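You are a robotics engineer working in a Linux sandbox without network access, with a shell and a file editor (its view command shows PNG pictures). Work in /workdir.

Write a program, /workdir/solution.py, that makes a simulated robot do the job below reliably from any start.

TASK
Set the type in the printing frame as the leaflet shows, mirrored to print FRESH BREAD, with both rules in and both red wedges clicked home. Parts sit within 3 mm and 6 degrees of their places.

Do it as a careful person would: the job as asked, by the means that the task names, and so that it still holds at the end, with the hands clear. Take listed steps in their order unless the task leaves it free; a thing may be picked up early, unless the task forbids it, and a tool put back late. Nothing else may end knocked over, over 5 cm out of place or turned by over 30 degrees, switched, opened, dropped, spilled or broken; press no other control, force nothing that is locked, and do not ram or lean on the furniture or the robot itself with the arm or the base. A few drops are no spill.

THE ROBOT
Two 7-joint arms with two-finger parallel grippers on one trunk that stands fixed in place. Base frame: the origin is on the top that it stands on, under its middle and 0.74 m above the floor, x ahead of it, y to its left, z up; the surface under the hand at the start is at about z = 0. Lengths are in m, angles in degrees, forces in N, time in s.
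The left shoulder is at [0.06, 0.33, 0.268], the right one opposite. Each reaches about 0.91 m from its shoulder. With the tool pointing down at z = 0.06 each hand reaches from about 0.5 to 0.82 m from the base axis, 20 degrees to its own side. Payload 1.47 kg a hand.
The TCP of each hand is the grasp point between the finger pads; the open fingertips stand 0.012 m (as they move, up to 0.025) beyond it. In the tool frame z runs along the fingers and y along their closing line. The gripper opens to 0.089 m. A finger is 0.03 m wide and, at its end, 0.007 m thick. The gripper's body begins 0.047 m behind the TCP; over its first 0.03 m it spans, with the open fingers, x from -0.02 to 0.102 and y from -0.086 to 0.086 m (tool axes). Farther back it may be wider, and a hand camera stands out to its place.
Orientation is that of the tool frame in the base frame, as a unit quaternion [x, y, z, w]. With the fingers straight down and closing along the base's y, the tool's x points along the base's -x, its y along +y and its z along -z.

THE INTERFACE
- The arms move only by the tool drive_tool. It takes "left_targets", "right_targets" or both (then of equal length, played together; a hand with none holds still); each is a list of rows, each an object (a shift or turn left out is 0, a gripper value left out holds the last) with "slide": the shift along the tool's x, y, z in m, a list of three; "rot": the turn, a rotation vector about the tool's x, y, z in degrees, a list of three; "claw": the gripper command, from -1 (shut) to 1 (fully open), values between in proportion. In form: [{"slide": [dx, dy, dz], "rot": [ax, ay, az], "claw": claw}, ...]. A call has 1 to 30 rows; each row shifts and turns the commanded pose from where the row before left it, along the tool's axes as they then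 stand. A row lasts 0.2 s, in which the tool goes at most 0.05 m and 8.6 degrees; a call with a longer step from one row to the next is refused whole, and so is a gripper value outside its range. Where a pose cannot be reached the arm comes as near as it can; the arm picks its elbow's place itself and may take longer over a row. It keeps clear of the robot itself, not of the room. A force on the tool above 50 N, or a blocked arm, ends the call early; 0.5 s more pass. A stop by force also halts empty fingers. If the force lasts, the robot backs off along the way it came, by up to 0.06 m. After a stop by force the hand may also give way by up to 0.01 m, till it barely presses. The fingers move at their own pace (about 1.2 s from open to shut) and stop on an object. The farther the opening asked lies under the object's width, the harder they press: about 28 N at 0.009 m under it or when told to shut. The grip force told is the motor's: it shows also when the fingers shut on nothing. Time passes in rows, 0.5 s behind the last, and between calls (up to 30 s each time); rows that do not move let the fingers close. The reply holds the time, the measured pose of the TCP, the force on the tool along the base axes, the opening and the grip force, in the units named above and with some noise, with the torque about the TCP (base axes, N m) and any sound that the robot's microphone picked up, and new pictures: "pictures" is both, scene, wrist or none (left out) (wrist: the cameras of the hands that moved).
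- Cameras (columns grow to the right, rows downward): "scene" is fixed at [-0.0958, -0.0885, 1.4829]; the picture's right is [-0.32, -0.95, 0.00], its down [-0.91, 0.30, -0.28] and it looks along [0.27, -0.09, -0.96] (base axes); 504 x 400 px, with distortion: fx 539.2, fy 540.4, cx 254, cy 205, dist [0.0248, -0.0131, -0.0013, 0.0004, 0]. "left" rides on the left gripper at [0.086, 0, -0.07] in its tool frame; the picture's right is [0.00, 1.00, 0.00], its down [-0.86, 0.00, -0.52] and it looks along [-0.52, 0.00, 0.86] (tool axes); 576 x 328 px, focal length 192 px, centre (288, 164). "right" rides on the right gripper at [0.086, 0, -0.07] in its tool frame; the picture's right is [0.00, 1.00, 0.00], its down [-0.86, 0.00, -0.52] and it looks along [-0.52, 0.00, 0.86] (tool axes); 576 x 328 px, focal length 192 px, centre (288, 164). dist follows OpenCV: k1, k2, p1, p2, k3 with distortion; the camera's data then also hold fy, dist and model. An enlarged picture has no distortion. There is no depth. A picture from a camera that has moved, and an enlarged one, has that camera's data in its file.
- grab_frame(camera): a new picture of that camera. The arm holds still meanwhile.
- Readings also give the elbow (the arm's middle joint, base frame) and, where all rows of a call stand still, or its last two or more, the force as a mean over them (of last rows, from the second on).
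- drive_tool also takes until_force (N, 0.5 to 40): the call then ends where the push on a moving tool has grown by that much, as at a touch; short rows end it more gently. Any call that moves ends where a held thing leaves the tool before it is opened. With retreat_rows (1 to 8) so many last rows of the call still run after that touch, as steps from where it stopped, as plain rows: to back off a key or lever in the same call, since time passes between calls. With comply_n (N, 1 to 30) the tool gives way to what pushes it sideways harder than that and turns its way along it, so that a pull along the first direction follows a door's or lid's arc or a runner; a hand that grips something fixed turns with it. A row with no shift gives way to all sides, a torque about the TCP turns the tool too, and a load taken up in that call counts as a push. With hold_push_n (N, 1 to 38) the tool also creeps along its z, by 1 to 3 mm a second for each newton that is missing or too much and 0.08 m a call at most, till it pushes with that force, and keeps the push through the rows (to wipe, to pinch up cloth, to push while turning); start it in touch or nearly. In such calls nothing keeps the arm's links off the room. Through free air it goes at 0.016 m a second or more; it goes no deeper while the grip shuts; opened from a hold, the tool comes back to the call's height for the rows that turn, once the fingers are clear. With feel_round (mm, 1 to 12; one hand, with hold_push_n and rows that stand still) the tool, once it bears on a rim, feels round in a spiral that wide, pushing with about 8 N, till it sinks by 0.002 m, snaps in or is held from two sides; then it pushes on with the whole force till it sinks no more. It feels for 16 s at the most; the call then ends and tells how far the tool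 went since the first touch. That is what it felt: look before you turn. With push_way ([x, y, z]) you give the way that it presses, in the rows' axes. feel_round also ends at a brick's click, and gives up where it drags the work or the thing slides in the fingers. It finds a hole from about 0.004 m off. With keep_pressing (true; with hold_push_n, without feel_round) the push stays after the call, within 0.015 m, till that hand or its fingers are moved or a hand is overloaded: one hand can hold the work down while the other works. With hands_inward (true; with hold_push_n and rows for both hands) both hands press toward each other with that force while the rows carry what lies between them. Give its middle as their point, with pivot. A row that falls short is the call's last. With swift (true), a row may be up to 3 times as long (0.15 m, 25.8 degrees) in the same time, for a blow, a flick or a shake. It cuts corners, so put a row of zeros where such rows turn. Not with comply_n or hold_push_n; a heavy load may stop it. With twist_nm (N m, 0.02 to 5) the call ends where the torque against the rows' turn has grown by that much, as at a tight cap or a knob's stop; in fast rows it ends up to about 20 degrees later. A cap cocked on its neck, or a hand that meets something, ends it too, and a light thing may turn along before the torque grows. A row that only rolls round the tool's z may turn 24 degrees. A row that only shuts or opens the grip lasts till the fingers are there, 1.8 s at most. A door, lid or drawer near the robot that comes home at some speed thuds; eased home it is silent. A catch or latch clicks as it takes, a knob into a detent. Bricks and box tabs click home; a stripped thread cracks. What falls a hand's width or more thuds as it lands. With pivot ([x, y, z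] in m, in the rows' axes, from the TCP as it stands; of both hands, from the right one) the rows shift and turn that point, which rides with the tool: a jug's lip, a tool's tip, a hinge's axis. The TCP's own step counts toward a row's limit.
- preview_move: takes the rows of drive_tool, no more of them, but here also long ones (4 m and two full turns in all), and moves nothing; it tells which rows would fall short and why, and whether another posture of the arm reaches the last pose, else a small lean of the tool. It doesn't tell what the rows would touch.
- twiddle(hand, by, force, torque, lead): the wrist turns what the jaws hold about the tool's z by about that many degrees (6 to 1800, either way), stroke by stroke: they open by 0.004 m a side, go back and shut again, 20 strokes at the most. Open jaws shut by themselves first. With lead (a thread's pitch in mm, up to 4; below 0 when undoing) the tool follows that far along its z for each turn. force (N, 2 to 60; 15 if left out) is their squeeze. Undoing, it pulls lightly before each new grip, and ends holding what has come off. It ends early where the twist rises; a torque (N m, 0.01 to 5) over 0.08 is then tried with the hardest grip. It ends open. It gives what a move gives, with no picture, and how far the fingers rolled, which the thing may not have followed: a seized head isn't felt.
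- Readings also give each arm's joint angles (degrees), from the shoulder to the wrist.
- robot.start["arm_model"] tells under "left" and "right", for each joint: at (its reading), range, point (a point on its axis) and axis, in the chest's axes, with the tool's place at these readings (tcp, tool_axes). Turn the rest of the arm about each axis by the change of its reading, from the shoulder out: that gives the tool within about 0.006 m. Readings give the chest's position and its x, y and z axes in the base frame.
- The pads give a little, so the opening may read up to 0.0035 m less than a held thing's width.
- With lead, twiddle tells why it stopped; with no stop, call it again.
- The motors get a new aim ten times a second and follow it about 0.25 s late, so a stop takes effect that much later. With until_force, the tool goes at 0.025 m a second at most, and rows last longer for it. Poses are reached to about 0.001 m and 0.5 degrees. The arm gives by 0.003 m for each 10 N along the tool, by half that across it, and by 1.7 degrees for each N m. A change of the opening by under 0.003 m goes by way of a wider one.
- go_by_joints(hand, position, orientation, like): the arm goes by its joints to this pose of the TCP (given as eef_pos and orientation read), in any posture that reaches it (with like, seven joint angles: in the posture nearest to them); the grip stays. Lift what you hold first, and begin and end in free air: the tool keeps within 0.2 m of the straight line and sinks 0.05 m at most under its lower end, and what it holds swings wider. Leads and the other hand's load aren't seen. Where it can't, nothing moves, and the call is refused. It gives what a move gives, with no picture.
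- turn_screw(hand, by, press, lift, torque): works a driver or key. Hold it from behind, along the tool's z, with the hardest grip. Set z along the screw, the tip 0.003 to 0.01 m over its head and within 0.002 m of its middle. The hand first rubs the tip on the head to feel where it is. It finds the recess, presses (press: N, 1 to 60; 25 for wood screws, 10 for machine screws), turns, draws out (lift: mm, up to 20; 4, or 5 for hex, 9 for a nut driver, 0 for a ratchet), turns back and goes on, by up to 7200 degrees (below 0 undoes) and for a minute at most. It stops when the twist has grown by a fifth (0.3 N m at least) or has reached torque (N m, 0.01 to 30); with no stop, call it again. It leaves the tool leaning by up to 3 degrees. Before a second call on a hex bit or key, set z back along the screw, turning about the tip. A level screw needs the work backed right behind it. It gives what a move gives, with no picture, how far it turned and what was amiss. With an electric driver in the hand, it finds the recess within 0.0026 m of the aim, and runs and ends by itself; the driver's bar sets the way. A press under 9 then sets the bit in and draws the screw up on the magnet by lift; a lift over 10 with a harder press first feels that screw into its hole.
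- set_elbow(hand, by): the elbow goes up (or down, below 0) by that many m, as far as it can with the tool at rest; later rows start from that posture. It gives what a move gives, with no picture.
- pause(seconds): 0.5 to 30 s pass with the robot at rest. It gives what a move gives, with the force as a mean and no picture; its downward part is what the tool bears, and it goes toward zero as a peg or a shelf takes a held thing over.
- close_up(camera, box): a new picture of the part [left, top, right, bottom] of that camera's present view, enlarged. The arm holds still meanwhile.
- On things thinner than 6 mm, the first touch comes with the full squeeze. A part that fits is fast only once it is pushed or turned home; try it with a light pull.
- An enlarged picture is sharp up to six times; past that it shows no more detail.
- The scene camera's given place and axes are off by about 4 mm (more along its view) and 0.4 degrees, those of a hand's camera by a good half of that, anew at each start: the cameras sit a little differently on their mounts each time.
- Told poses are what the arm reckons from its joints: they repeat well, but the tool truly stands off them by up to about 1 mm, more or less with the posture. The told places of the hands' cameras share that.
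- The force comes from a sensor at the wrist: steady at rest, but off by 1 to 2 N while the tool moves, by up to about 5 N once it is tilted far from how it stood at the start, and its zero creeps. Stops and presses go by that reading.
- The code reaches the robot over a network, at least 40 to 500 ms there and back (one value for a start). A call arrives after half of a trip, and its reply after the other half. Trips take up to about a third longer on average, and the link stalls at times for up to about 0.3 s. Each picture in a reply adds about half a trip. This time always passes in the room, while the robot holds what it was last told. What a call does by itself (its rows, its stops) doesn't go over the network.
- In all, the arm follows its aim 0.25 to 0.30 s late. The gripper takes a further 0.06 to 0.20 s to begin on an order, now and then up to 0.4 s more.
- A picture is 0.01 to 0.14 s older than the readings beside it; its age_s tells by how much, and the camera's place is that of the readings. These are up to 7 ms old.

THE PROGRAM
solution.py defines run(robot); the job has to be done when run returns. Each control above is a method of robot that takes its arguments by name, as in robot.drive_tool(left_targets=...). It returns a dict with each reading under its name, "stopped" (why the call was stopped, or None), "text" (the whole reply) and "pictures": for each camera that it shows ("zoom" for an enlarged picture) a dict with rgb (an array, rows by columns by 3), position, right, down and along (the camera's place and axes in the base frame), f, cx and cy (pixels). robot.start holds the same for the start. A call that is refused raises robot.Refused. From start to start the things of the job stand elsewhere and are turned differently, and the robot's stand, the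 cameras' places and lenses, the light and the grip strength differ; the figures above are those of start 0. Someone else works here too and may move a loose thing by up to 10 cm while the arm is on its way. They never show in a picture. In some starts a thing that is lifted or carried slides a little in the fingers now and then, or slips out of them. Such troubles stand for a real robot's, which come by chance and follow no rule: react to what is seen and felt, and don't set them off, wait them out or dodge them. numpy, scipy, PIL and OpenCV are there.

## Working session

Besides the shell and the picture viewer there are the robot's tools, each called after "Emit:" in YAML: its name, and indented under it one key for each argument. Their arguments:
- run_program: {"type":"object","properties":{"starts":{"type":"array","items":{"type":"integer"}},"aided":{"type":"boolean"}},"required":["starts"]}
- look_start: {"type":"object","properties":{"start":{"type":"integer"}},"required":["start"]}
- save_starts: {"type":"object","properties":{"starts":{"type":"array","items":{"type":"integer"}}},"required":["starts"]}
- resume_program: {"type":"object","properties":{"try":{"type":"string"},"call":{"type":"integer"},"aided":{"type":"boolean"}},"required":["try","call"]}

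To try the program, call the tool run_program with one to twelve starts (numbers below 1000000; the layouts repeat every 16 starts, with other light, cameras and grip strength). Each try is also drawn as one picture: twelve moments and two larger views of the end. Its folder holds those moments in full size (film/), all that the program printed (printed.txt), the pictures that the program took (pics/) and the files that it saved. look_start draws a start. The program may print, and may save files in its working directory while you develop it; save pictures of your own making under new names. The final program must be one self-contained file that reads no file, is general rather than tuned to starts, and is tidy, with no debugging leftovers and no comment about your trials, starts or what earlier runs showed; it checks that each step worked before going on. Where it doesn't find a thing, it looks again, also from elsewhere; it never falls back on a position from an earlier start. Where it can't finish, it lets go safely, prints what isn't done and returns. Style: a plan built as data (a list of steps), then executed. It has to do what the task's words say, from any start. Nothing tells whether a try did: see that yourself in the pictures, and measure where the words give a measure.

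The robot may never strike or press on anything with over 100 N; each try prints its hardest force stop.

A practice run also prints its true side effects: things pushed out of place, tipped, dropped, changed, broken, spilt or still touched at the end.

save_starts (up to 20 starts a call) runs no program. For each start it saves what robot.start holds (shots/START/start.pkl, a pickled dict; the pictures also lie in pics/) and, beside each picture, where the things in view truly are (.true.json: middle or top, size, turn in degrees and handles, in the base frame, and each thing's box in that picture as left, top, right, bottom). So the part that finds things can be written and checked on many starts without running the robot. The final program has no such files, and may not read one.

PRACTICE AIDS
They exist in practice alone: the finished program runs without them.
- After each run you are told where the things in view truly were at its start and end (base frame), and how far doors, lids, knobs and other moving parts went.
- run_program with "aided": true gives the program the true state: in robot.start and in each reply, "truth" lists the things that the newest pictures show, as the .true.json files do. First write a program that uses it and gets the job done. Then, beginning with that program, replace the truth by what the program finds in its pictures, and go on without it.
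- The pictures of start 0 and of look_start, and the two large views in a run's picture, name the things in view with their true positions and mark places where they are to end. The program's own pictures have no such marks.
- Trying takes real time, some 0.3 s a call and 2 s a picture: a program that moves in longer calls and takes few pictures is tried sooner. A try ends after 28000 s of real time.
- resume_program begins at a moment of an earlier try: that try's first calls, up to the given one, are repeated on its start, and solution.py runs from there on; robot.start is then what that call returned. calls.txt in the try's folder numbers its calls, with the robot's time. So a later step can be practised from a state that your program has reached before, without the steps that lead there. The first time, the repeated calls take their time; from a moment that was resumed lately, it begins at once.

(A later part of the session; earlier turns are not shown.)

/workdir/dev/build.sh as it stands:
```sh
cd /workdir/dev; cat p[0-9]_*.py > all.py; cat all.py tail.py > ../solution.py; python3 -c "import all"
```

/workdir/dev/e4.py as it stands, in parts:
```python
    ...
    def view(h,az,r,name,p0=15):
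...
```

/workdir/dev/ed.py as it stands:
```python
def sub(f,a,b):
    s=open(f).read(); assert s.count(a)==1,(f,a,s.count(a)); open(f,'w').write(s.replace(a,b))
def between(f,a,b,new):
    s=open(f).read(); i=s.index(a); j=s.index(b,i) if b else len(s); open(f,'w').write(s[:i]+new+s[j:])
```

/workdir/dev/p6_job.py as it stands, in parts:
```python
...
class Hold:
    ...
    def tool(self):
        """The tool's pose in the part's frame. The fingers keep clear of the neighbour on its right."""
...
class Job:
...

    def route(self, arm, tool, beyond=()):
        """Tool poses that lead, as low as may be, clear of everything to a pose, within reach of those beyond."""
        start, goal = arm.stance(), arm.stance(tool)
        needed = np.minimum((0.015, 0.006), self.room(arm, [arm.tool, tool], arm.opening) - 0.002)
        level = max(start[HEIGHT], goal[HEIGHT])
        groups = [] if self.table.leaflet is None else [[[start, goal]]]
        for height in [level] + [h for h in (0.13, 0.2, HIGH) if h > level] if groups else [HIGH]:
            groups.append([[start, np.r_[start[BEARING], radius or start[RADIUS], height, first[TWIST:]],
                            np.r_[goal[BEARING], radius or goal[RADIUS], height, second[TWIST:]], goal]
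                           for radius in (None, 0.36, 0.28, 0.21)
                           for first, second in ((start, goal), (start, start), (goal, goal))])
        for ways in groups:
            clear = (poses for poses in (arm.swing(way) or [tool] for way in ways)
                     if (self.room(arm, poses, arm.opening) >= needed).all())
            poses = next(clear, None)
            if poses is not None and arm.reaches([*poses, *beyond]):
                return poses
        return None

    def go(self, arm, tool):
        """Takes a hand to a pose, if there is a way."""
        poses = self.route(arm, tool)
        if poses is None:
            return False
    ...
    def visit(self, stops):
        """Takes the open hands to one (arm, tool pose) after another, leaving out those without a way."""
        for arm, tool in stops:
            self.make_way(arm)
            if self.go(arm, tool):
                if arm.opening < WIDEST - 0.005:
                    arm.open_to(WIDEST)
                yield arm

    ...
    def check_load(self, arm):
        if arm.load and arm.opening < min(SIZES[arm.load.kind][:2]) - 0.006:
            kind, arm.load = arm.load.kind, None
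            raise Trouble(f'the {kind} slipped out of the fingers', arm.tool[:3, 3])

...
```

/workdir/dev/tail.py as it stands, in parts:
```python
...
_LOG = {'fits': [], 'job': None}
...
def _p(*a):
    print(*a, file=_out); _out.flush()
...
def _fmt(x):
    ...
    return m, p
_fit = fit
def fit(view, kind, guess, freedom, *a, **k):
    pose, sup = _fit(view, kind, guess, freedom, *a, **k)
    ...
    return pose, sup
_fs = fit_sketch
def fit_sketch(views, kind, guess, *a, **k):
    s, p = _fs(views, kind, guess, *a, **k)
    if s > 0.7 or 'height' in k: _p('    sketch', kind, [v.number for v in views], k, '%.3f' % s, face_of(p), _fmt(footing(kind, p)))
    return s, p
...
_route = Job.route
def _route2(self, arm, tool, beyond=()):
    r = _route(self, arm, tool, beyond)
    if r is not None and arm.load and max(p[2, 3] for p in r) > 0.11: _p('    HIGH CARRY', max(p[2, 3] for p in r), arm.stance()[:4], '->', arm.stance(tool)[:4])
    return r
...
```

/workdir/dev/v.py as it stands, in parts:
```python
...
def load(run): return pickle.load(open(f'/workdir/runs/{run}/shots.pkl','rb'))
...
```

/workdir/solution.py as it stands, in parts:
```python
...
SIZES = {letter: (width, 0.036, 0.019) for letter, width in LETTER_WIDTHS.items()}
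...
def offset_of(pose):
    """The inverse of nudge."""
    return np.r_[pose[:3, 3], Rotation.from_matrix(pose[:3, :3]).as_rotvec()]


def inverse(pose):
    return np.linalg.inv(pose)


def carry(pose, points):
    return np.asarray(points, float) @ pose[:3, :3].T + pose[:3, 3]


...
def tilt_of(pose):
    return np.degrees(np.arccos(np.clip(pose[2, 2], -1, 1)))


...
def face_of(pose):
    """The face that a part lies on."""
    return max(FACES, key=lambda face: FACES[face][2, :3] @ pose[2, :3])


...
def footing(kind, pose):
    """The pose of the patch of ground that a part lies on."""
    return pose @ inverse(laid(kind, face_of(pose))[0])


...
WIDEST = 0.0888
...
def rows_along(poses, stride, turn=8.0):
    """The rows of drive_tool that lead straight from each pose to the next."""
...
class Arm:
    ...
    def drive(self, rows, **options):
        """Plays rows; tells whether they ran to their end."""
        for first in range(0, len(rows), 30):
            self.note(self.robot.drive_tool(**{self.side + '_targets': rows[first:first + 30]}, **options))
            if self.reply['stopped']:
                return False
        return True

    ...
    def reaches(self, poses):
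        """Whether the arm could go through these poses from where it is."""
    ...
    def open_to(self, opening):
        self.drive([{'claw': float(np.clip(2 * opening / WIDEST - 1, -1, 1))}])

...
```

Emit:
run_program:
  starts: [5,1]

```text
start 5: the program ran to its end; ended at 694 s after 535 calls; force stops 0; side effects: none; picture: runs/017_start5/film.png
truly, at the start (base frame, m): letter f block middle [0.106, -0.122, 0.012], turned 137.0 degrees; letter r block middle [0.048, -0.479, 0.012], turned -2.0 degrees; letter e block middle [0.418, -0.113, 0.012], turned -41.0 degrees; letter s block middle [0.456, 0.19, 0.012], turned -4.0 degrees; letter h block middle [0.341, -0.372, 0.016], turned -140.0 degrees; letter b block middle [0.239, -0.368, 0.016], turned 32.0 degrees; letter r block middle [0.225, -0.456, 0.016], turned 125.0 degrees; letter e block middle [0.242, 0.245, 0.016], turned -107.0 degrees; letter a block middle [0.077, 0.121, 0.012], turned -111.0 degrees; letter d block middle [0.431, -0.016, 0.012], turned 17.0 degrees; line rule middle [0.204, 0.114, 0.012], turned -11.0 degrees; line rule middle [0.294, -0.213, 0.012], turned 3.0 degrees; locking wedge middle [0.259, -0.306, 0.015], turned 119.0 degrees; locking wedge middle [0.014, 0.209, 0.011], turned -152.0 degrees; leaflet middle [0.6, -0.126, 0.133], turned -93.0 degrees; type tray middle [0.313, -0.362, 0.006], turned -88.0 degrees
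truly, at the end (base frame, m): letter f block middle [0.287, -0.119, 0.02], turned -90.0 degrees; letter r block middle [0.233, -0.09, 0.02], turned -90.0 degrees; letter e block middle [0.287, -0.059, 0.02], turned -90.0 degrees; letter s block middle [0.287, -0.03, 0.02], turned -90.0 degrees; letter h block middle [0.287, 0.001, 0.02], turned -90.0 degrees; letter b block middle [0.233, -0.121, 0.02], turned -90.0 degrees; letter r block middle [0.288, -0.09, 0.02], turned -90.0 degrees; letter e block middle [0.233, -0.06, 0.02], turned -90.0 degrees; letter a block middle [0.38, 0.09, 0.012], turned 45.0 degrees; letter d block middle [0.431, -0.016, 0.012], turned 17.0 degrees; line rule middle [0.205, 0.114, 0.012], turned -11.0 degrees; line rule middle [0.294, -0.213, 0.012], turned 3.0 degrees; locking wedge middle [0.259, -0.306, 0.015], turned 119.0 degrees; locking wedge middle [0.014, 0.209, 0.011], turned -152.0 degrees; letter k block middle [0.312, 0.229, 0.016], turned -92.0 degrees; type tray middle [0.316, 0.3, 0.006], turned -94.0 degrees
Trouble with the F in the far row: the F slipped out of the fingers.
Trouble with the H in the far row: the H is no longer where it was.
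Trouble with the E in the near row: the fingers missed the E.
Trouble with the A in the near row: the A slipped out of the fingers.
Trouble with the A in the near row: the A slipped out of the fingers.
Trouble with the A in the near row: the A is no longer where it was.
Trouble with the A in the near row: the right hand cannot get out of the way.
Trouble with the A in the near row: the right hand cannot get out of the way.
Trouble with the A in the near row: the right hand cannot get out of the way.
Trouble with the A in the near row: the right hand cannot get out of the way.
Trouble with the A in the near row: the right hand cannot get out of the way.
Cannot set the A in the near row: the right hand cannot get out of the way.
Not done: set the A in the near row; set the D in the near row; set the wedge in the far row; set the wedge in the near row; set the rule in the far slot; set the rule in the near slot; check the whole frame; take the hands away.

start 1: the program ran to its end; ended at 833 s after 589 calls; force stops 0; side effects: none; picture: runs/017_start1/film.png
truly, at the start (base frame, m): letter f block middle [0.282, -0.174, 0.016], turned 6.0 degrees; letter r block middle [0.388, -0.096, 0.016], turned -56.0 degrees; letter s block middle [0.236, 0.473, 0.016], turned 41.0 degrees; letter h block middle [0.064, -0.082, 0.012], turned 158.0 degrees; letter b block middle [0.324, -0.38, 0.012], turned -49.0 degrees; letter r block middle [0.339, -0.266, 0.016], turned -22.0 degrees; letter e block middle [0.112, 0.452, 0.012], turned -14.0 degrees; letter a block middle [0.386, 0.421, 0.016], turned 59.0 degrees; letter d block middle [0.401, 0.562, 0.016], turned -56.0 degrees; line rule middle [0.395, 0.144, 0.012], turned -104.0 degrees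; line rule middle [0.38, 0.01, 0.012], turned 3.0 degrees; locking wedge middle [0.515, -0.059, 0.011], turned 72.0 degrees; locking wedge middle [0.397, 0.514, 0.015], turned -88.0 degrees; letter p block middle [0.305, -0.103, 0.016], turned -173.0 degrees; letter k block middle [0.32, 0.42, 0.016], turned -84.0 degrees; type tray middle [0.305, -0.175, 0.006], turned -90.0 degrees
truly, at the end (base frame, m): letter f block middle [0.287, 0.081, 0.02], turned -90.0 degrees; letter r block middle [0.287, 0.11, 0.02], turned -90.0 degrees; letter e block middle [0.288, 0.141, 0.02], turned -90.0 degrees; letter s block middle [0.287, 0.17, 0.02], turned -90.0 degrees; letter h block middle [0.287, 0.201, 0.02], turned -90.0 degrees; letter b block middle [0.233, 0.079, 0.02], turned -90.0 degrees; letter r block middle [0.233, 0.11, 0.02], turned -90.0 degrees; letter e block middle [0.232, 0.14, 0.02], turned -90.0 degrees; letter a block middle [0.232, 0.171, 0.02], turned -90.0 degrees; letter d block middle [0.233, 0.204, 0.02], turned -91.0 degrees; line rule middle [0.33, 0.144, 0.02], turned -90.0 degrees; line rule middle [0.19, 0.144, 0.02], turned -90.0 degrees; locking wedge middle [0.233, 0.23, 0.019], turned 90.0 degrees; locking wedge middle [0.287, 0.226, 0.019], turned 90.0 degrees; letter o block middle [0.232, 0.558, 0.016], turned -86.0 degrees; type tray middle [0.315, 0.492, 0.006], turned -86.0 degrees
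FRESH BREAD is set and locked.
```

```bash
cd /workdir/runs/017_start5; grep -v -e identify -e unreachable -e sight_frame log.txt | cut -c1-230 | awk '/set_part \(the F/{p=1} p' | head -40; echo ......; cut -c1-250 log.txt | awk '/set_part \(the E in the near/{p=1} p' | grep -v sight_frame | head -130
```

```text
> set_part (the F in the far row) t=110 cpu=15 sw [45, 7]
> find_parts (None) t=110 cpu=15 sw [45, 7]
> pick (Move(3.4 right Hold(kind='F', face='foot', turn=0, pitch=0) <0.1044 -0.1244 -0.0020 y137.6 t0.0> <0.2875 -0.1192 0.0080 y-89.7 t0.0>)) t=114 cpu=15 sw [18, 7]
    drive 6 {'until_force': 6} <0.1085 -0.1239 0.0378 y137.8 t179.9> F [-0.3, -0.4, 0.4] w 0.0474  
> insert (right, the F in the far row) t=129 cpu=15 sw [18, 26]
    drive 23 {} <0.1139 -0.1213 0.0765 y142.6 t179.7> F [0.2, 0.2, 0.8] w 0.0 row 3 (right hand): the held thing left the tool 
## Trouble with the F in the far row: the F slipped out of the fingers.
> find_parts ([ 0.11 -0.12  0.08]) t=130 cpu=15 sw [18, 25]
> pick (Move(3.3 right Hold(kind='F', face='foot', turn=0, pitch=0) <0.1055 -0.1237 -0.0009 y137.6 t0.0> <0.2875 -0.1192 0.0080 y-89.7 t0.0>)) t=134 cpu=16 sw [18, 8]
    drive 7 {'until_force': 6} <0.1090 -0.1251 0.0361 y138.1 t179.6> F [-0.4, -0.4, 0.4] w 0.0466  
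> insert (right, the F in the far row) t=145 cpu=16 sw [18, 26]
    fit sight_load F pic 83 [ 0.27 -0.13  0.36] [-0.29  1.41  0.09] sup 0.92
    drive 4 {'until_force': 6} <0.2872 -0.1116 0.0590 y-89.8 t178.6> F [-0.2, -0.2, 0.0] w 0.0359  
    settle [-0.16 -0.38 -0.02] [-0.27  0.02  0.  ] 1.6s
    drive 10 {'until_force': 8} <0.2870 -0.1117 0.0465 y-89.8 t178.6> F [-0.5, -0.4, 0.3] w 0.0359  
    drive 4 {'until_force': 5} <0.2870 -0.1145 0.0471 y-89.8 t178.6> F [-0.4, 1.6, 0.5] w 0.0359  
    drive 7 {'until_force': 4} <0.2871 -0.1146 0.0446 y-89.8 t178.6> F [-0.1, 0.9, 1.0] w 0.0359 row 5 (right hand): TOUCH 
  < insert  -> Part(F <0.2871 -0.1190 0.0087 y-89.8 t0.1>)
    fit shows_seated F pic 86 [-0.91 -0.04  0.05] [-0.26  0.8  -0.1 ] sup 1.00
  < sits_well (right, the F in the far row) -> True
> set_part (the R in the far row) t=164 cpu=16 sw [18, 16]
> find_parts (None) t=164 cpu=16 sw [18, 16]
> pick (Move(0.6 right Hold(kind='R', face='foot', turn=0, pitch=0) <0.2224 -0.4575 0.0010 y125.1 t3.7> <0.2873 -0.0898 0.0080 y-89.7 t0.0>)) t=164 cpu=16 sw [18, 16]
    drive 6 {'until_force': 6} <0.2256 -0.4567 0.0407 y125.7 t179.9> F [0.1, -0.2, 0.1] w 0.0466  
> insert (right, the R in the far row) t=177 cpu=16 sw [18, 28]
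    fit sight_load R pic 88 [-0.11 -0.4  -2.94] [-1.68  2.24  0.64] sup 0.87
    fit sight_load R pic 88 [-0.11 -0.4  -2.94] [-1.68  2.24  0.64] sup 0.87
    fit sight_load R pic 88 [ 2.18 -0.13 -1.94] [-0.83  1.76  0.94] sup 0.38
    fit sight_load R pic 88 [-0.11 -0.41 -2.92] [-1.68  2.17  0.6 ] sup 0.85
    fit sight_load R pic 88 [ 5.83 -1.29  2.83] [-0.26  1.94  0.36] sup 0.13
    fit sight_load R pic 88 [-9.71 -0.   -4.35] [ 0.06 -3.53 -0.4 ] sup 0.16
    fit sight_load R pic 88 [14.13  0.01 -4.76] [-1.01 13.92  0.65] sup 0.27
    fit sight_load R pic 88 [-0.11 -0.4  -2.94] [-1.68  2.24  0.64] sup 0.87
    fit sight_load R pic 88 [-0.11 -0.39 -2.94] [-1.68  2.24  0.64] sup 0.87
    fit sight_load R pic 88 [ 4.01  0.15 -2.14] [-0.28 -7.53  1.09] sup 0.55
    fit sight_load R pic 88 [ 0.86 -0.22 -3.3 ] [-1.09 -1.87  0.83] sup 0.72
    fit sight_load R pic 88 [ 8.4  -0.84  1.26] [-0.09 -2.17  0.33] sup 0.17
    fit sight_load R pic 88 [-9.38  0.   -4.35] [ 0.05 -4.22 -0.45] sup 0.16
    fit sight_load R pic 88 [16.14 -0.16 -3.99] [-1.    4.54  0.61] sup 0.30
    fit sight_load R pic 88 [-0.11 -0.4  -2.94] [-1.68  2.24  0.63] sup 0.87
......
> set_part (the E in the near row) t=413 cpu=24 sw [18, 42]
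> find_parts (None) t=413 cpu=24 sw [18, 42]
    straighten right [9.2, -54.8, -41.5, 134.7, -41.8, 79.5, 36.6] -> [-79.9, -38.2, 19.1, 137.5, 15.2, 64.6, -13.0] 2.7s None
> pick (Move(1.2 left Hold(kind='E', face='foot', turn=180, pitch=0) <0.2394 0.2463 0.0016 y-107.0 t0.0> <0.2325 -0.0597 0.0080 y-89.7 t0.0>)) t=420 cpu=24 sw [18, 19]
  < identify (left, type, [0.24 0.25 0.  ]) -> Part(E <0.2416 0.2446 0.0044 y-107.3 t0.4>)
    drive 7 {'until_force': 6} <0.2426 0.2462 0.0556 y72.6 t179.7> F [-0.1, -0.3, 0.2] w 0.0466  
## Trouble with the E in the near row: the fingers missed the E.
> find_parts ([0.24 0.25 0.  ]) t=432 cpu=24 sw [22, 19]
  < identify (left, type, [0.24 0.25 0.  ]) -> Part(E <0.2411 0.2437 0.0034 y-106.7 t3.2>)
  < identify (left, type, [0.24 0.38 0.  ]) -> Part(O <0.2434 0.3778 0.0038 y86.1 t0.4>)
> pick (Move(1.1 left Hold(kind='E', face='foot', turn=180, pitch=0) <0.2411 0.2437 0.0034 y-106.7 t0.0> <0.2325 -0.0597 0.0080 y-89.7 t0.0>)) t=438 cpu=25 sw [38, 19]
  < identify (left, type, [0.24 0.24 0.  ]) -> Part(E <0.2415 0.2443 0.0043 y-107.3 t0.4>)
    drive 7 {'until_force': 6} <0.2428 0.2465 0.0404 y72.5 t179.9> F [-0.1, -0.3, 0.1] w 0.0462  
> insert (left, the E in the near row) t=452 cpu=25 sw [59, 19]
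    fit sight_load E pic 128 [0.59 0.03 0.7 ] [ 0.04 -0.34  0.08] sup 0.87
    fit sight_load E pic 128 [0.59 0.03 0.7 ] [ 0.04 -0.34  0.08] sup 0.87
    fit sight_load E pic 128 [0.59 0.03 0.7 ] [ 0.04 -0.34  0.08] sup 0.87
    fit sight_load E pic 128 [-3.72 -0.31  0.62] [-0.84 -2.27 -0.26] sup 0.00
    fit sight_load E pic 128 [ 9.5  -0.1   0.05] [-0.3   0.17 -0.05] sup 0.08
    fit sight_load E pic 128 [-14.92  -0.02   0.95] [-0.11  7.49  0.15] sup 0.00
    fit sight_load E pic 128 [ 8.98 -0.03 -0.48] [-0.17  4.63  0.11] sup 0.12
    fit sight_load E pic 128 [0.59 0.03 0.7 ] [ 0.04 -0.34  0.08] sup 0.87
    fit sight_load E pic 128 [0.59 0.03 0.7 ] [ 0.04 -0.34  0.08] sup 0.87
    fit sight_load E pic 128 [0.59 0.03 0.7 ] [ 0.04 -0.34  0.08] sup 0.87
    fit sight_load E pic 128 [-6.31 -0.12  0.38] [-0.33 -3.   -0.15] sup 0.00
    fit sight_load E pic 128 [ 9.54 -0.09  0.07] [-0.26 -0.16 -0.04] sup 0.10
    fit sight_load E pic 128 [-11.44  -0.07   0.24] [-0.26  0.82 -0.1 ] sup 0.02
    fit sight_load E pic 128 [ 8.95 -0.03 -0.49] [-0.17  4.67  0.13] sup 0.11
    fit sight_load E pic 128 [0.59 0.03 0.7 ] [ 0.04 -0.34  0.08] sup 0.87
    fit sight_load E pic 128 [0.59 0.03 0.7 ] [ 0.04 -0.34  0.08] sup 0.87
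    fit sight_load E pic 128 [-0.06 -0.05  0.43] [-0.18  3.25  0.17] sup 0.75
    fit sight_load E pic 128 [-4.27 -0.19  0.36] [-0.55 -1.46 -0.16] sup 0.00
    fit sight_load E pic 128 [ 8.94 -0.05 -0.47] [-0.22  4.73  0.11] sup 0.12
    fit sight_load E pic 128 [-15.59  -0.     1.12] [-0.11  8.48  0.04] sup 0.10
    fit sight_load E pic 128 [ 8.94 -0.03 -0.47] [-0.18  4.69  0.15] sup 0.11
    fit sight_load E pic 128 [0.59 0.03 0.7 ] [ 0.04 -0.34  0.08] sup 0.87
    fit sight_load E pic 128 [0.59 0.03 0.7 ] [ 0.04 -0.34  0.08] sup 0.87
    fit sight_load E pic 128 [0.59 0.03 0.7 ] [ 0.04 -0.34  0.08] sup 0.87
    fit sight_load E pic 128 [1.85 0.04 1.89] [ 0.12 -8.09 -0.08] sup 0.20
    fit sight_load E pic 128 [ 3.96 -0.09 -0.37] [-0.3  -4.38  0.11] sup 0.27
    fit sight_load E pic 128 [-14.85  -0.01   0.01] [-0.09 -0.83 -0.02] sup 0.07
    fit sight_load E pic 128 [ 5.05 -0.08 -0.05] [-0.26  1.98  0.1 ] sup 0.08
    fit sight_load E pic 128 [0.59 0.03 0.7 ] [ 0.04 -0.34  0.08] sup 0.87
    fit sight_load E pic 128 [0.59 0.03 0.7 ] [ 0.04 -0.34  0.08] sup 0.87
    fit sight_load E pic 128 [ 0.12 -0.07  0.51] [-0.2   2.33  0.19] sup 0.62
    fit sight_load E pic 128 [-3.42 -0.3   0.42] [-0.83 -0.4  -0.21] sup 0.00
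    fit sight_load E pic 128 [ 8.93 -0.03 -0.5 ] [-0.17  4.69  0.13] sup 0.11
    fit sight_load E pic 128 [-15.59   0.     1.11] [-0.1   8.45  0.04] sup 0.10
    fit sight_load E pic 128 [ 9.27 -0.04 -0.48] [-0.17  4.95  0.03] sup 0.09
    drive 4 {'until_force': 6} <0.2328 -0.0536 0.0593 y89.8 t179.9> F [0.4, 0.1, 0.2] w 0.0359  
    settle [ 0.45  0.46 -0.23] [ 0.26 -0.12  0.02] 0.8s
    drive 10 {'until_force': 8} <0.2331 -0.0529 0.0481 y89.8 t179.4> F [-0.3, -0.6, 0.3] w 0.0359  
    drive 5 {'until_force': 5} <0.2328 -0.0575 0.0479 y89.8 t179.4> F [-0.2, -0.1, -0.1] w 0.0359  
    drive 7 {'until_force': 4} <0.2329 -0.0580 0.0448 y89.8 t179.4> F [0.0, 0.1, 0.1] w 0.0359 row 5 (left hand): TOUCH 
  < insert  -> Part(E <0.2330 -0.0604 0.0091 y-90.1 t0.3>)
    fit shows_seated E pic 131 [ 0.05 -0.01 -0.3 ] [-0.24 -0.45 -0.01] sup 1.00
  < sits_well (left, the E in the near row) -> True
> set_part (the A in the near row) t=469 cpu=26 sw [98, 19]
    straighten left [19.6, -62.8, -44.6, 133.5, -49.2, 87.4, 43.1] -> [-79.8, -37.7, 18.9, 137.4, 15.0, 64.5, -12.8] 2.8s None
> find_parts (None) t=477 cpu=26 sw [19, 19]
> pick (Move(7.0 left Hold(kind='A', face='foot', turn=0, pitch=0) <0.0753 0.1194 -0.0008 y-110.4 t0.0> <0.2323 -0.0284 0.0080 y-89.7 t0.0>)) t=477 cpu=26 sw [19, 19]
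  < identify (left, type, [ 0.08  0.12 -0.  ]) -> Part(A <0.0771 0.1202 0.0002 y-110.9 t0.3>)
    drive 6 {'until_force': 6} <0.0773 0.1202 0.0358 y-111.0 t179.8> F [-0.1, -0.2, 0.0] w 0.0466  
> insert (left, the A in the near row) t=492 cpu=26 sw [24, 19]
    drive 13 {} <0.1894 0.0623 0.0786 y-89.8 t179.6> F [-0.3, -0.4, 0.4] w 0.0 row 11 (left hand): the held thing left the tool 
## Trouble with the A in the near row: the A slipped out of the fingers.
> find_parts ([0.19 0.06 0.08]) t=495 cpu=26 sw [23, 19]
  < identify (left, type, [0.17 0.09 0.  ]) -> None
  < identify (left, type, [0.17 0.09 0.  ]) -> None
> examine (type, [0.15 0.08 0.  ]) t=503 cpu=26 sw [9, 19]
    sketch A [137, 138, 139, 140] {} 0.946 near end <0.1465 0.0796 -0.0004 y-87.1 t0.6>
    sketch A [137, 138, 139, 140] {} 0.889 left side <0.1471 0.0801 0.0017 y2.6 t1.7>
    sketch A [137, 138, 139, 140] {} 0.890 right side <0.1468 0.0802 0.0017 y-176.5 t1.8>
    sketch A [137, 138, 139, 140] {} 0.872 far end <0.1474 0.0798 0.0000 y93.0 t2.1>
    sketch A [137, 138, 139, 140] {'rocking': 20} 0.951 near end <0.1467 0.0797 -0.0004 y-86.9 t1.0>
    sketch A [137, 138, 139, 140] {'rocking': 20} 0.889 right side <0.1468 0.0809 0.0016 y-176.6 t3.4>
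    sketch A [137, 138, 139, 140] {'rocking': 20} 0.885 left side <0.1473 0.0803 0.0018 y2.7 t2.4>
    sketch A [137, 138, 139, 140] {'rocking': 20} 0.875 far end <0.1484 0.0802 -0.0000 y93.2 t4.0>
> pick (Move(4.7 left Hold(kind='A', face='near end', turn=180, pitch=-12) <0.1577 0.0802 0.0176 y-86.7 t90.0> <0.1400 0.1912 0.0180 y-0.0 t90.0>)) t=518 cpu=48 sw [37, 19]
    sketch A [141] {'height': 0.0005} 0.865 near end <0.1464 0.0820 0.0003 y-87.2 t0.7>
    drive 6 {'until_force': 6} <0.1469 0.0765 0.0556 y92.9 t168.1> F [0.1, -0.4, 0.1] w 0.0337  
## Trouble with the A in the near row: the A slipped out of the fingers.
> find_parts ([0.15 0.08 0.1 ]) t=553 cpu=49 sw [6, 19]
    drive 1 {} <0.1600 0.0763 0.1494 y-179.5 t179.6> F [-0.2, -0.2, 0.0] w 0.0888  ['heard: thud']
  < identify (left, type, [0.2  0.09 0.  ]) -> None
> examine (type, [0.17 0.07 0.  ]) t=558 cpu=49 sw [17, 19]
    sketch A [144, 145, 146, 147] {} 0.820 top <0.1753 0.0720 0.0047 y76.3 t1.3>
    sketch A [144, 145, 146, 147] {} 0.820 top <0.1753 0.0720 0.0047 y-103.7 t1.3>
    sketch A [144, 145, 146, 147] {} 0.814 top <0.1751 0.0723 0.0042 y167.5 t2.1>
    sketch A [144, 145, 146, 147] {} 0.814 top <0.1751 0.0723 0.0042 y-12.5 t2.1>
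    sketch A [144, 145, 146, 147] {} 0.796 left side <0.1743 0.0686 -0.0024 y67.6 t6.7>
    sketch A [144, 145, 146, 147] {} 0.826 right side <0.1754 0.0703 -0.0017 y-99.9 t12.0>
    sketch A [144, 145, 146, 147] {} 0.820 near end <0.1743 0.0694 -0.0031 y-23.5 t7.2>
    sketch A [144, 145, 146, 147] {} 0.803 far end <0.1749 0.0696 -0.0036 y162.1 t9.1>
    sketch A [144, 145, 146, 147] {'rocking': 20} 0.943 right side <0.1774 0.0812 0.0039 y-102.7 t38.2>
    sketch A [144, 145, 146, 147] {'rocking': 20} 0.906 near end <0.1768 0.0784 -0.0009 y-18.0 t26.9>
    sketch A [144, 145, 146, 147] {'rocking': 20} 0.819 top <0.1752 0.0702 0.0051 y78.1 t9.3>
    sketch A [144, 145, 146, 147] {'rocking': 20} 0.819 top <0.1752 0.0702 0.0051 y-101.9 t9.3>
    sketch A [144, 145, 146, 147] {'rocking': 20} 0.811 top <0.1752 0.0697 0.0049 y168.2 t13.4>
    sketch A [144, 145, 146, 147] {'rocking': 20} 0.811 top <0.1752 0.0697 0.0049 y-11.8 t13.4>
> pick (Move(4.9 left Hold(kind='A', face='right side', turn=180, pitch=24) <0.1770 0.0798 0.0239 y-102.7 t128.2> <0.3088 0.1200 0.0166 y-0.0 t90.0>)) t=574 cpu=55 sw [34, 19]
    sketch A [148] {'height': 0.0005} 0.897 right side <0.1770 0.0850 0.0037 y-100.1 t37.6>
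    drive 7 {'until_force': 6} <0.1731 0.0627 0.0495 y79.8 t166.5> F [-0.1, -0.5, 0.1] w 0.0462  
> put_down (left, <0.3088 0.1200 0.0166 y-0.0 t90.0>) t=594 cpu=55 sw [12, 19]
    drive 15 {'until_force': 4} <0.3110 0.1190 0.0494 y-179.8 t156.3> F [-1.0, -0.4, 1.5] w 0.0333 row 15 (left hand): TOUCH 
> find_parts (None) t=607 cpu=55 sw [32, 19]
> pick (Move(11.5 left Hold(kind='A', face='right side', turn=180, pitch=-30) <0.3088 0.1200 0.0166 y-0.0 t90.0> <0.3500 0.1200 0.0000 y-0.0 t0.0>)) t=607 cpu=55 sw [32, 19]
    sketch A [149] {'height': 0.0005} 0.556 right side <0.3170 0.1179 0.0004 y5.9 t0.9>
## Trouble with the A in the near row: the A is no longer where it was.
> find_parts ([0.31 0.12 0.02]) t=611 cpu=55 sw [5, 19]
  < identify (right, type, [0.26 0.11 0.  ]) -> Part(rule <0.2037 0.1116 -0.0020 y168.6 t1.4>)
  < identify (right, type, [0.31 0.21 0.  ]) -> None
> examine (type, [0.32 0.12 0.  ]) t=625 cpu=56 sw [25, 66]
    straighten left [-10.8, -44.0, -32.2, 137.0, -27.8, 68.8, 24.0] -> [-80.1, -38.0, 19.1, 137.9, 15.8, 64.1, -13.4] 2.2s None
    sketch A [155, 156, 157, 158] {} 0.973 near end <0.3202 0.1191 -0.0004 y90.3 t0.7>
    sketch A [155, 156, 157, 158] {} 0.900 right side <0.3200 0.1191 0.0015 y0.8 t1.0>
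    sketch A [155, 156, 157, 158] {} 0.897 left side <0.3199 0.1191 0.0014 y-179.7 t0.4>
    sketch A [155, 156, 157, 158] {} 0.880 far end <0.3193 0.1193 -0.0000 y-89.6 t0.9>
    sketch A [155, 156, 157, 158] {} 0.736 near end <0.3125 0.1191 -0.0004 y-89.6 t5.2>
    sketch A [155, 156, 157, 158] {} 0.704 far end <0.3136 0.1190 -0.0001 y90.5 t3.1>
    sketch A [155, 156, 157, 158] {} 0.707 right side <0.3132 0.1183 0.0013 y-176.0 t3.9>
    sketch A [155, 156, 157, 158] {} 0.706 left side <0.3125 0.1194 0.0012 y0.2 t5.5>
    sketch A [155, 156, 157, 158] {'rocking': 20} 0.973 near end <0.3202 0.1190 -0.0005 y90.4 t0.9>
    sketch A [155, 156, 157, 158] {'rocking': 20} 0.901 right side <0.3198 0.1184 0.0014 y0.9 t3.0>
    sketch A [155, 156, 157, 158] {'rocking': 20} 0.897 left side <0.3200 0.1193 0.0015 y-179.9 t0.3>
    sketch A [155, 156, 157, 158] {'rocking': 20} 0.881 far end <0.3192 0.1192 -0.0002 y-89.7 t1.1>
    sketch A [155, 156, 157, 158] {'rocking': 20} 0.744 near end <0.3116 0.1189 0.0000 y-89.4 t7.0>
    sketch A [155, 156, 157, 158] {'rocking': 20} 0.717 right side <0.3118 0.1183 0.0017 y-179.2 t7.4>
> pick (Move(11.8 right Hold(kind='A', face='near end', turn=90, pitch=-30) <0.3090 0.1191 0.0176 y90.0 t90.0> <0.3800 0.0900 0.0000 y45.0 t0.0>)) t=662 cpu=62 sw [19, 71]
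    sketch A [159] {'height': 0.0005} 0.938 near end <0.3210 0.1200 0.0000 y89.0 t1.1>
```

View /workdir/runs/017_start5/film.png

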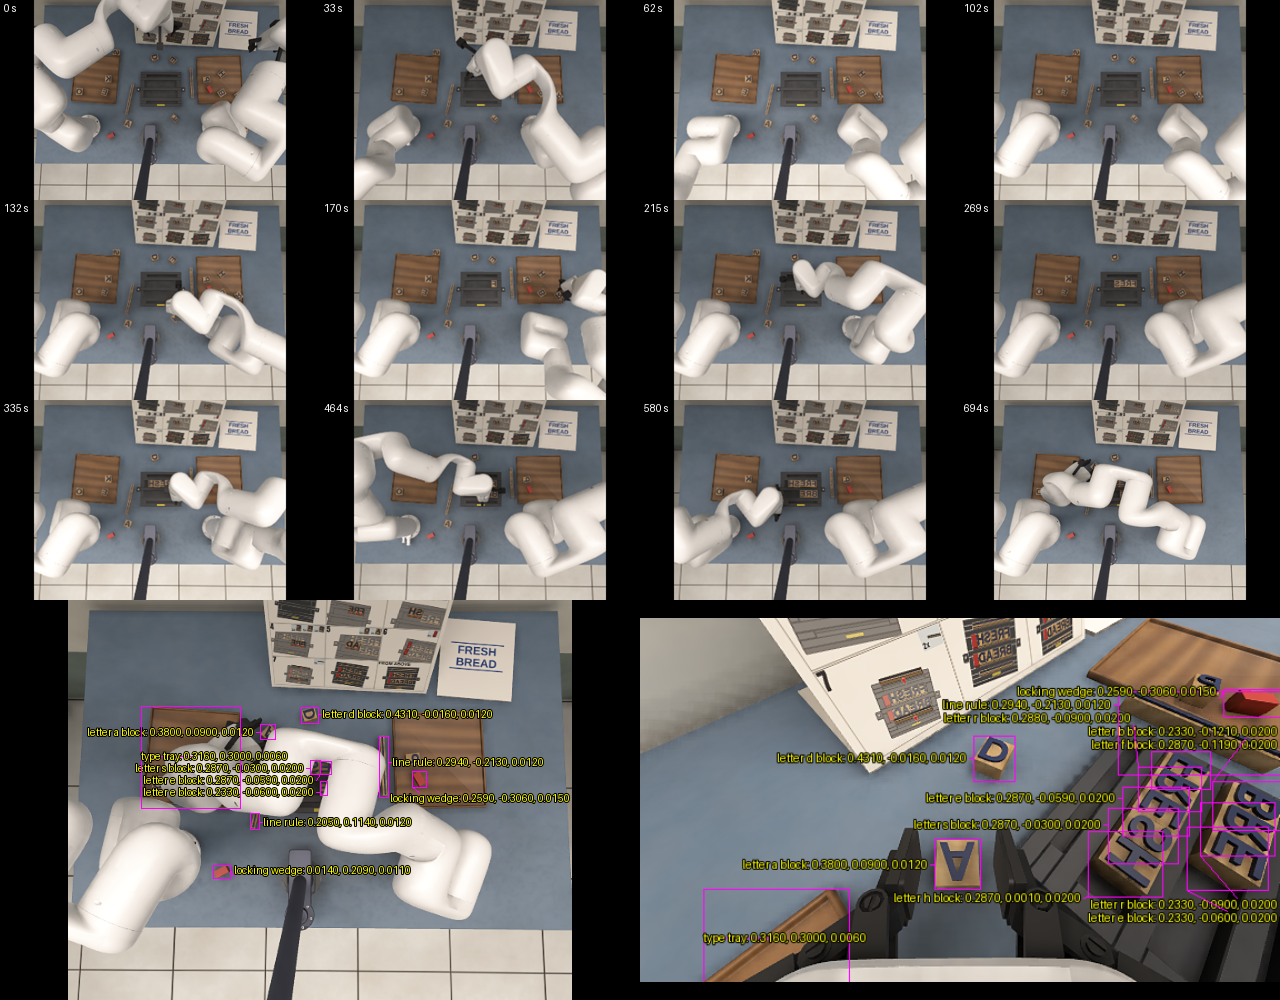

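```bash
cd /workdir/runs/017_start5; cut -c1-250 log.txt | awk '/sketch A \[159/{p=1} p' | head -30; grep -n "" calls.txt | awk -F'[ :]+' '1' | sed -n '1,3p'; awk '$0 ~ / 42[6-9]\.| 43[0-2]\./' calls.txt | cut -c1-420; ls; tail -12 calls.txt | cut -c1-300
```

```text
    sketch A [159] {'height': 0.0005} 0.938 near end <0.3210 0.1200 0.0000 y89.0 t1.1>
    drive 8 {'until_force': 6} <0.3346 0.1197 0.0390 y178.9 t150.0> F [-0.2, 0.3, 0.4] w 0.0444  
> put_down (right, <0.3800 0.0900 0.0000 y45.0 t0.0>) t=681 cpu=62 sw [19, 41]
    drive 14 {'until_force': 4} <0.3651 0.1046 0.0269 y135.0 t120.0> F [0.3, 0.5, 1.5] w 0.0333 row 13 (right hand): TOUCH 
> find_parts (None) t=693 cpu=62 sw [19, 8]
    unreachable right [ 54.91   0.53   0.07 -99.75] -> [-55.     0.36   0.32   0.     0.    15.     0.  ]
## Trouble with the A in the near row: the right hand cannot get out of the way.
> find_parts (None) t=693 cpu=62 sw [19, 8]
## Trouble with the A in the near row: the right hand cannot get out of the way.
> find_parts (None) t=693 cpu=62 sw [19, 8]
## Trouble with the A in the near row: the right hand cannot get out of the way.
> find_parts (None) t=693 cpu=62 sw [19, 8]
## Trouble with the A in the near row: the right hand cannot get out of the way.
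> find_parts (None) t=693 cpu=62 sw [19, 8]
## Trouble with the A in the near row: the right hand cannot get out of the way.
## Cannot set the A in the near row: the right hand cannot get out of the way.
## Not done: set the A in the near row; set the D in the near row; set the wedge in the far row; set the wedge in the near row; set the rule in the far slot; set the rule in the near slot; check the whole frame; take the hands away.
1:1 0.1 s preview_move
2:2 4.3 s drive_tool
3:3 4.4 s preview_move
364 427.2 s drive_tool
365 427.2 s close_up
366 428.9 s drive_tool
367 430.9 s drive_tool
368 432.1 s drive_tool
369 432.3 s preview_move
calls.txt
dump.pkl
film
film.png
log.txt
pics
printed.txt
solution.py
524 680.7 s preview_move
525 684.9 s drive_tool
526 686.0 s drive_tool
527 689.1 s drive_tool
528 690.7 s drive_tool
529 692.6 s drive_tool
530 692.7 s preview_move
531 692.9 s preview_move
532 693.1 s preview_move
533 693.2 s preview_move
534 693.4 s preview_move
535 693.5 s preview_move
```

```bash
cd /workdir/dev; grep -c unreachable ../runs/017_start1/log.txt ../runs/017_start5/log.txt; grep -c preview ../runs/017_start1/calls.txt;  grep -e unreachable -e HIGH -e '##' -e straighten -e proofread ../runs/017_start1/log.txt | cut -c1-200; awk '/> proofread/{p=1} p' ../runs/017_start1/log.txt | cut -c1-160 | awk '!s[$0]++' | head -70
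```

```text
../runs/017_start1/log.txt:3
../runs/017_start5/log.txt:2
106
    straighten right [-143.7, 77.4, 135.8, 131.6, -60.4, 103.9, 53.0] -> [-79.7, -37.8, 19.1, 137.4, 14.8, 64.5, -12.9] 4.4s None
    straighten right [-5.3, -47.1, -35.6, 136.6, -32.1, 71.6, 27.8] -> [-80.8, -38.3, 19.0, 138.1, 15.9, 64.4, -14.2] 2.5s None
    unreachable left [54.73  0.36  0.32  0.2 ] -> [-65.1    0.66   0.04  43.52  -0.     0.    -0.  ]
    unreachable left [54.73  0.36  0.32  0.2 ] -> [ 64.84   0.13   0.04 -79.27  -0.   -24.     0.  ]
    unreachable left [54.73  0.36  0.32  0.2 ] -> [ 64.84   0.13   0.04 100.73   0.    24.     0.  ]
    straighten left [3.0, -51.1, -39.4, 135.6, -37.7, 75.6, 32.6] -> [-80.5, -38.4, 19.5, 137.8, 15.5, 64.4, -13.3] 2.8s None
> proofread () t=808 cpu=30 sw [34, 2]
## FRESH BREAD is set and locked.
> proofread () t=808 cpu=30 sw [34, 2]
    fit sight_frame frame pic 193 [0.33 0.08 0.15] [-0.08  0.   -0.01] sup 0.97
    fit shows_seated F pic 194 [ 0.33  0.8  -0.33] [0.21 0.69 0.11] sup 1.00
    fit shows_seated R pic 194 [-0.19  0.82 -0.5 ] [0.35 1.18 0.3 ] sup 0.92
    fit shows_seated E pic 194 [ 0.6   0.3  -0.55] [ 0.29 -0.09  0.3 ] sup 0.82
    fit shows_seated E pic 194 [ 0.59  0.3  -0.56] [ 0.28 -0.08  0.31] sup 0.82
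    fit shows_seated E pic 194 [ 0.59  0.3  -0.56] [ 0.29 -0.07  0.31] sup 0.82
    fit shows_seated E pic 194 [-2.55  0.41 -0.93] [ 0.52 -0.27  0.41] sup 0.36
    fit shows_seated E pic 194 [ 0.61  0.3  -0.55] [ 0.3  -0.13  0.29] sup 0.82
    fit shows_seated E pic 194 [-2.54  0.38 -0.87] [ 0.45 -0.31  0.37] sup 0.36
    fit shows_seated E pic 194 [ 1.92  0.19 -0.47] [-0.    0.61  0.21] sup 0.71
    fit shows_seated S pic 194 [-0.25  0.2  -0.51] [-0.12  0.28  0.01] sup 0.49
    fit shows_seated S pic 194 [-0.26  0.2  -0.51] [-0.12  0.27  0.01] sup 0.49
    fit shows_seated S pic 194 [-0.25  0.2  -0.51] [-0.12  0.27  0.  ] sup 0.49
    fit shows_seated S pic 194 [-7.81  0.39 -1.4 ] [-0.27 -0.96  0.04] sup 0.05
    fit shows_seated S pic 194 [-0.25  0.2  -0.51] [-0.13  0.27  0.  ] sup 0.49
    fit shows_seated S pic 194 [-9.24  0.32 -1.25] [-0.29 -1.07  0.23] sup 0.13
    fit shows_seated S pic 194 [12.23 -0.18  2.09] [0.25 2.1  0.84] sup 0.12
    fit shows_seated H pic 194 [ 0.41  0.12 -0.89] [0.3  0.06 0.1 ] sup 1.00
    fit shows_seated B pic 194 [ 0.81  0.38 -0.35] [-0.19  0.19 -0.15] sup 1.00
    fit shows_seated R pic 194 [ 1.    0.27 -0.12] [-0.1   0.51 -0.25] sup 0.92
    fit shows_seated E pic 194 [ 0.36  0.17 -0.18] [-0.11  0.18 -0.04] sup 0.82
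    fit shows_seated E pic 194 [ 0.36  0.17 -0.19] [-0.12  0.17 -0.03] sup 0.82
    fit shows_seated E pic 194 [ 0.36  0.17 -0.19] [-0.12  0.18 -0.03] sup 0.82
    fit shows_seated E pic 194 [-2.44  0.1  -0.36] [-0.32 -0.37 -0.01] sup 0.00
    fit shows_seated E pic 194 [ 0.36  0.17 -0.2 ] [-0.12  0.18 -0.04] sup 0.82
    fit shows_seated E pic 194 [ 0.35  0.16 -0.19] [-0.13  0.19 -0.05] sup 0.88
    fit shows_seated E pic 194 [ 1.42  0.19 -0.15] [-0.07  0.24 -0.06] sup 0.29
    fit shows_seated A pic 194 [ 0.18 -0.05 -0.65] [-0.25  0.83  0.14] sup 0.70
    fit shows_seated A pic 194 [ 0.18 -0.05 -0.65] [-0.25  0.82  0.15] sup 0.70
    fit shows_seated A pic 194 [ 0.17 -0.05 -0.65] [-0.25  0.83  0.14] sup 0.70
    fit shows_seated A pic 194 [-8.55 -0.07 -0.97] [ 0.27 -1.35  0.47] sup 0.08
    fit shows_seated A pic 194 [7.53 0.31 0.98] [-0.3   1.29  0.33] sup 0.06
    fit shows_seated A pic 194 [-11.09  -0.33  -1.7 ] [ 0.06 -1.19  0.62] sup 0.09
    fit shows_seated A pic 194 [8.95 0.26 1.09] [-0.6   1.49  0.37] sup 0.12
    fit shows_seated D pic 194 [-0.12 -0.07 -0.59] [-0.05  0.51  0.12] sup 0.68
    fit shows_seated D pic 194 [-3.44 -0.09 -0.58] [ 0.09 -0.55  0.45] sup 0.11
    fit shows_seated D pic 194 [-0.12 -0.07 -0.59] [-0.05  0.52  0.11] sup 0.68
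    fit shows_seated D pic 194 [-8.03 -0.19 -0.99] [ 0.08 -1.09  0.57] sup 0.25
    fit shows_seated D pic 194 [1.45 0.2  0.92] [-0.02  0.09  0.13] sup 0.37
    fit shows_seated D pic 194 [-10.21  -0.37  -1.63] [ 0.14 -1.13  0.95] sup 0.12
    fit shows_seated D pic 194 [4.   0.18 0.77] [-0.17  0.56  0.06] sup 0.02
    fit shows_seated wedge pic 194 [-0.56 -0.04 -0.27] [-0.06 -0.2   0.21] sup 1.00
    fit shows_seated wedge pic 194 [-0.1   0.    0.03] [-0.23 -0.1   1.05] sup 1.00
    fit shows_seated rule pic 194 [ 0.33  0.52 -1.51] [-0.21 -0.54 -0.04] sup 1.00
    fit shows_seated rule pic 194 [-0.46  0.06 -2.19] [0.31 0.23 0.4 ] sup 1.00
## FRESH BREAD is set and locked.
```

```bash
cd /workdir/dev; python3 - <<'E'
from ed import *
f='p6_job.py'
sub(f,'''    def route(self, arm, tool, beyond=()):
        """Tool poses that lead, as low as may be, clear of everything to a pose, within reach of those beyond."""
''','''    def route(self, arm, tool, beyond=(), tries=2):
        """Tool poses that lead, as low as may be, clear of everything to a pose, within reach of those beyond."""
''')
sub(f,'''                           for first, second in ((start, goal), (start, start), (goal, goal))])
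''','''                           for first, second in ((start, goal), (goal, goal), (start, start))])
''')
sub(f,'''            poses = next(clear, None)
            if poses is not None and arm.reaches([*poses, *beyond]):
                return poses
        return None

    def go(self, arm, tool):
        """Takes a hand to a pose, if there is a way."""
        poses = self.route(arm, tool)
''','''            for poses in islice(clear, tries):
                if arm.reaches([*poses, *beyond]):
                    return poses
        return None

    def go(self, arm, tool, tries=12):
        """Takes a hand to a pose, if there is a way."""
        poses = self.route(arm, tool, tries=tries)
''')
sub(f,'''            if self.go(arm, tool):
                if arm.opening''','''            if self.go(arm, tool, tries=2):
                if arm.opening''')
sub(f,"if arm.load and arm.opening < min(SIZES[arm.load.kind][:2]) - 0.006:","if arm.load and arm.opening < 0.006:")
f='tail.py'
sub(f,"def _route2(self, arm, tool, beyond=()):\n    r = _route(self, arm, tool, beyond)","def _route2(self, arm, tool, beyond=(), **k):\n    r = _route(self, arm, tool, beyond, **k)")
between(f,"_fit = fit\n","_fs = fit_sketch",'''def _logged(f):
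    def g(view, kind, guess, freedom, *a, **k):
        pose, sup = f(view, kind, guess, freedom, *a, **k)
        who = sys._getframe(1).f_code.co_name
        if who.startswith(('sight', 'shows')):
            d = offset_of(inverse(guess) @ pose); _p('    fit', who, kind, 'pic', view.number, d[:3] * 1000, np.degrees(d[3:]), 'sup %.2f' % sup)
            _LOG['fits'].append((who, kind, view.number, guess, pose, sup))
        return pose, sup
    return g
fit, best_fit = _logged(fit), _logged(best_fit)
_rf = read_fallen
def read_fallen(views, kind, spot):
    del _SK[:]; s, p = _rf(views, kind, spot)
    _p('    fallen', kind, [v.number for v in views], '%.3f' % s, face_of(p), _fmt(footing(kind, p)), '|', ', '.join('%s %.3f t%.0f' % (face_of(q), x, tilt_of(footing(kind, q))) for x, q in sorted(_SK, key=lambda r: -r[0])[:7]))
    _LOG['fits'].append(('fallen', kind, [v.number for v in views], spot, p, s))
    return s, p
_SK = []
''')
sub(f,"    if s > 0.7 or 'height' in k: _p(","    _SK.append((s, p))\n    if 'height' in k: _p(")
E
cat > drop.py <<'E'

# ---- harness: lets the load fall at random moments of a carry
import random
_RND = random.Random(None)
_DROPPED = {}
_go = Job.go
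def _go2(self, arm, tool, tries=12):
    if arm.load and sum(_DROPPED.values()) < MAXDROPS and _DROPPED.get(arm.load.kind, 0) < PERKIND.get(arm.load.kind, 1) and _RND.random() < CHANCE.get(arm.load.kind, 0.6):
        poses = self.route(arm, tool, tries=tries)
        if poses:
            _DROPPED[arm.load.kind] = _DROPPED.get(arm.load.kind, 0) + 1
            n = max(1, int(round(len(poses) * _RND.uniform(0.3, 1.0))))
            rows = rows_along([arm.tool, *poses[:n]], 0.048)
            rows[max(0, len(rows) - 2)]['claw'] = float(2 * (arm.opening + 0.008) / WIDEST - 1)
            arm.drive(rows); arm.drive([{}] * 2); arm.open_to(0)
            _p('DROP', arm.load.kind, _fmt(arm.tool), 'frame-local', carry(inverse(self.table.frame), arm.tool[:3, 3]) * 1000)
            self.check_load(arm)
    return _go(self, arm, tool, tries)
Job.go = _go2
MAXDROPS, PERKIND, CHANCE = 12, {'wedge': 2, 'rule': 2, 'R': 1}, {'wedge': 0.8, 'rule': 0.8}
E
sh build.sh; cat drop.py >> ../solution.py
```

```text
(no output)
```

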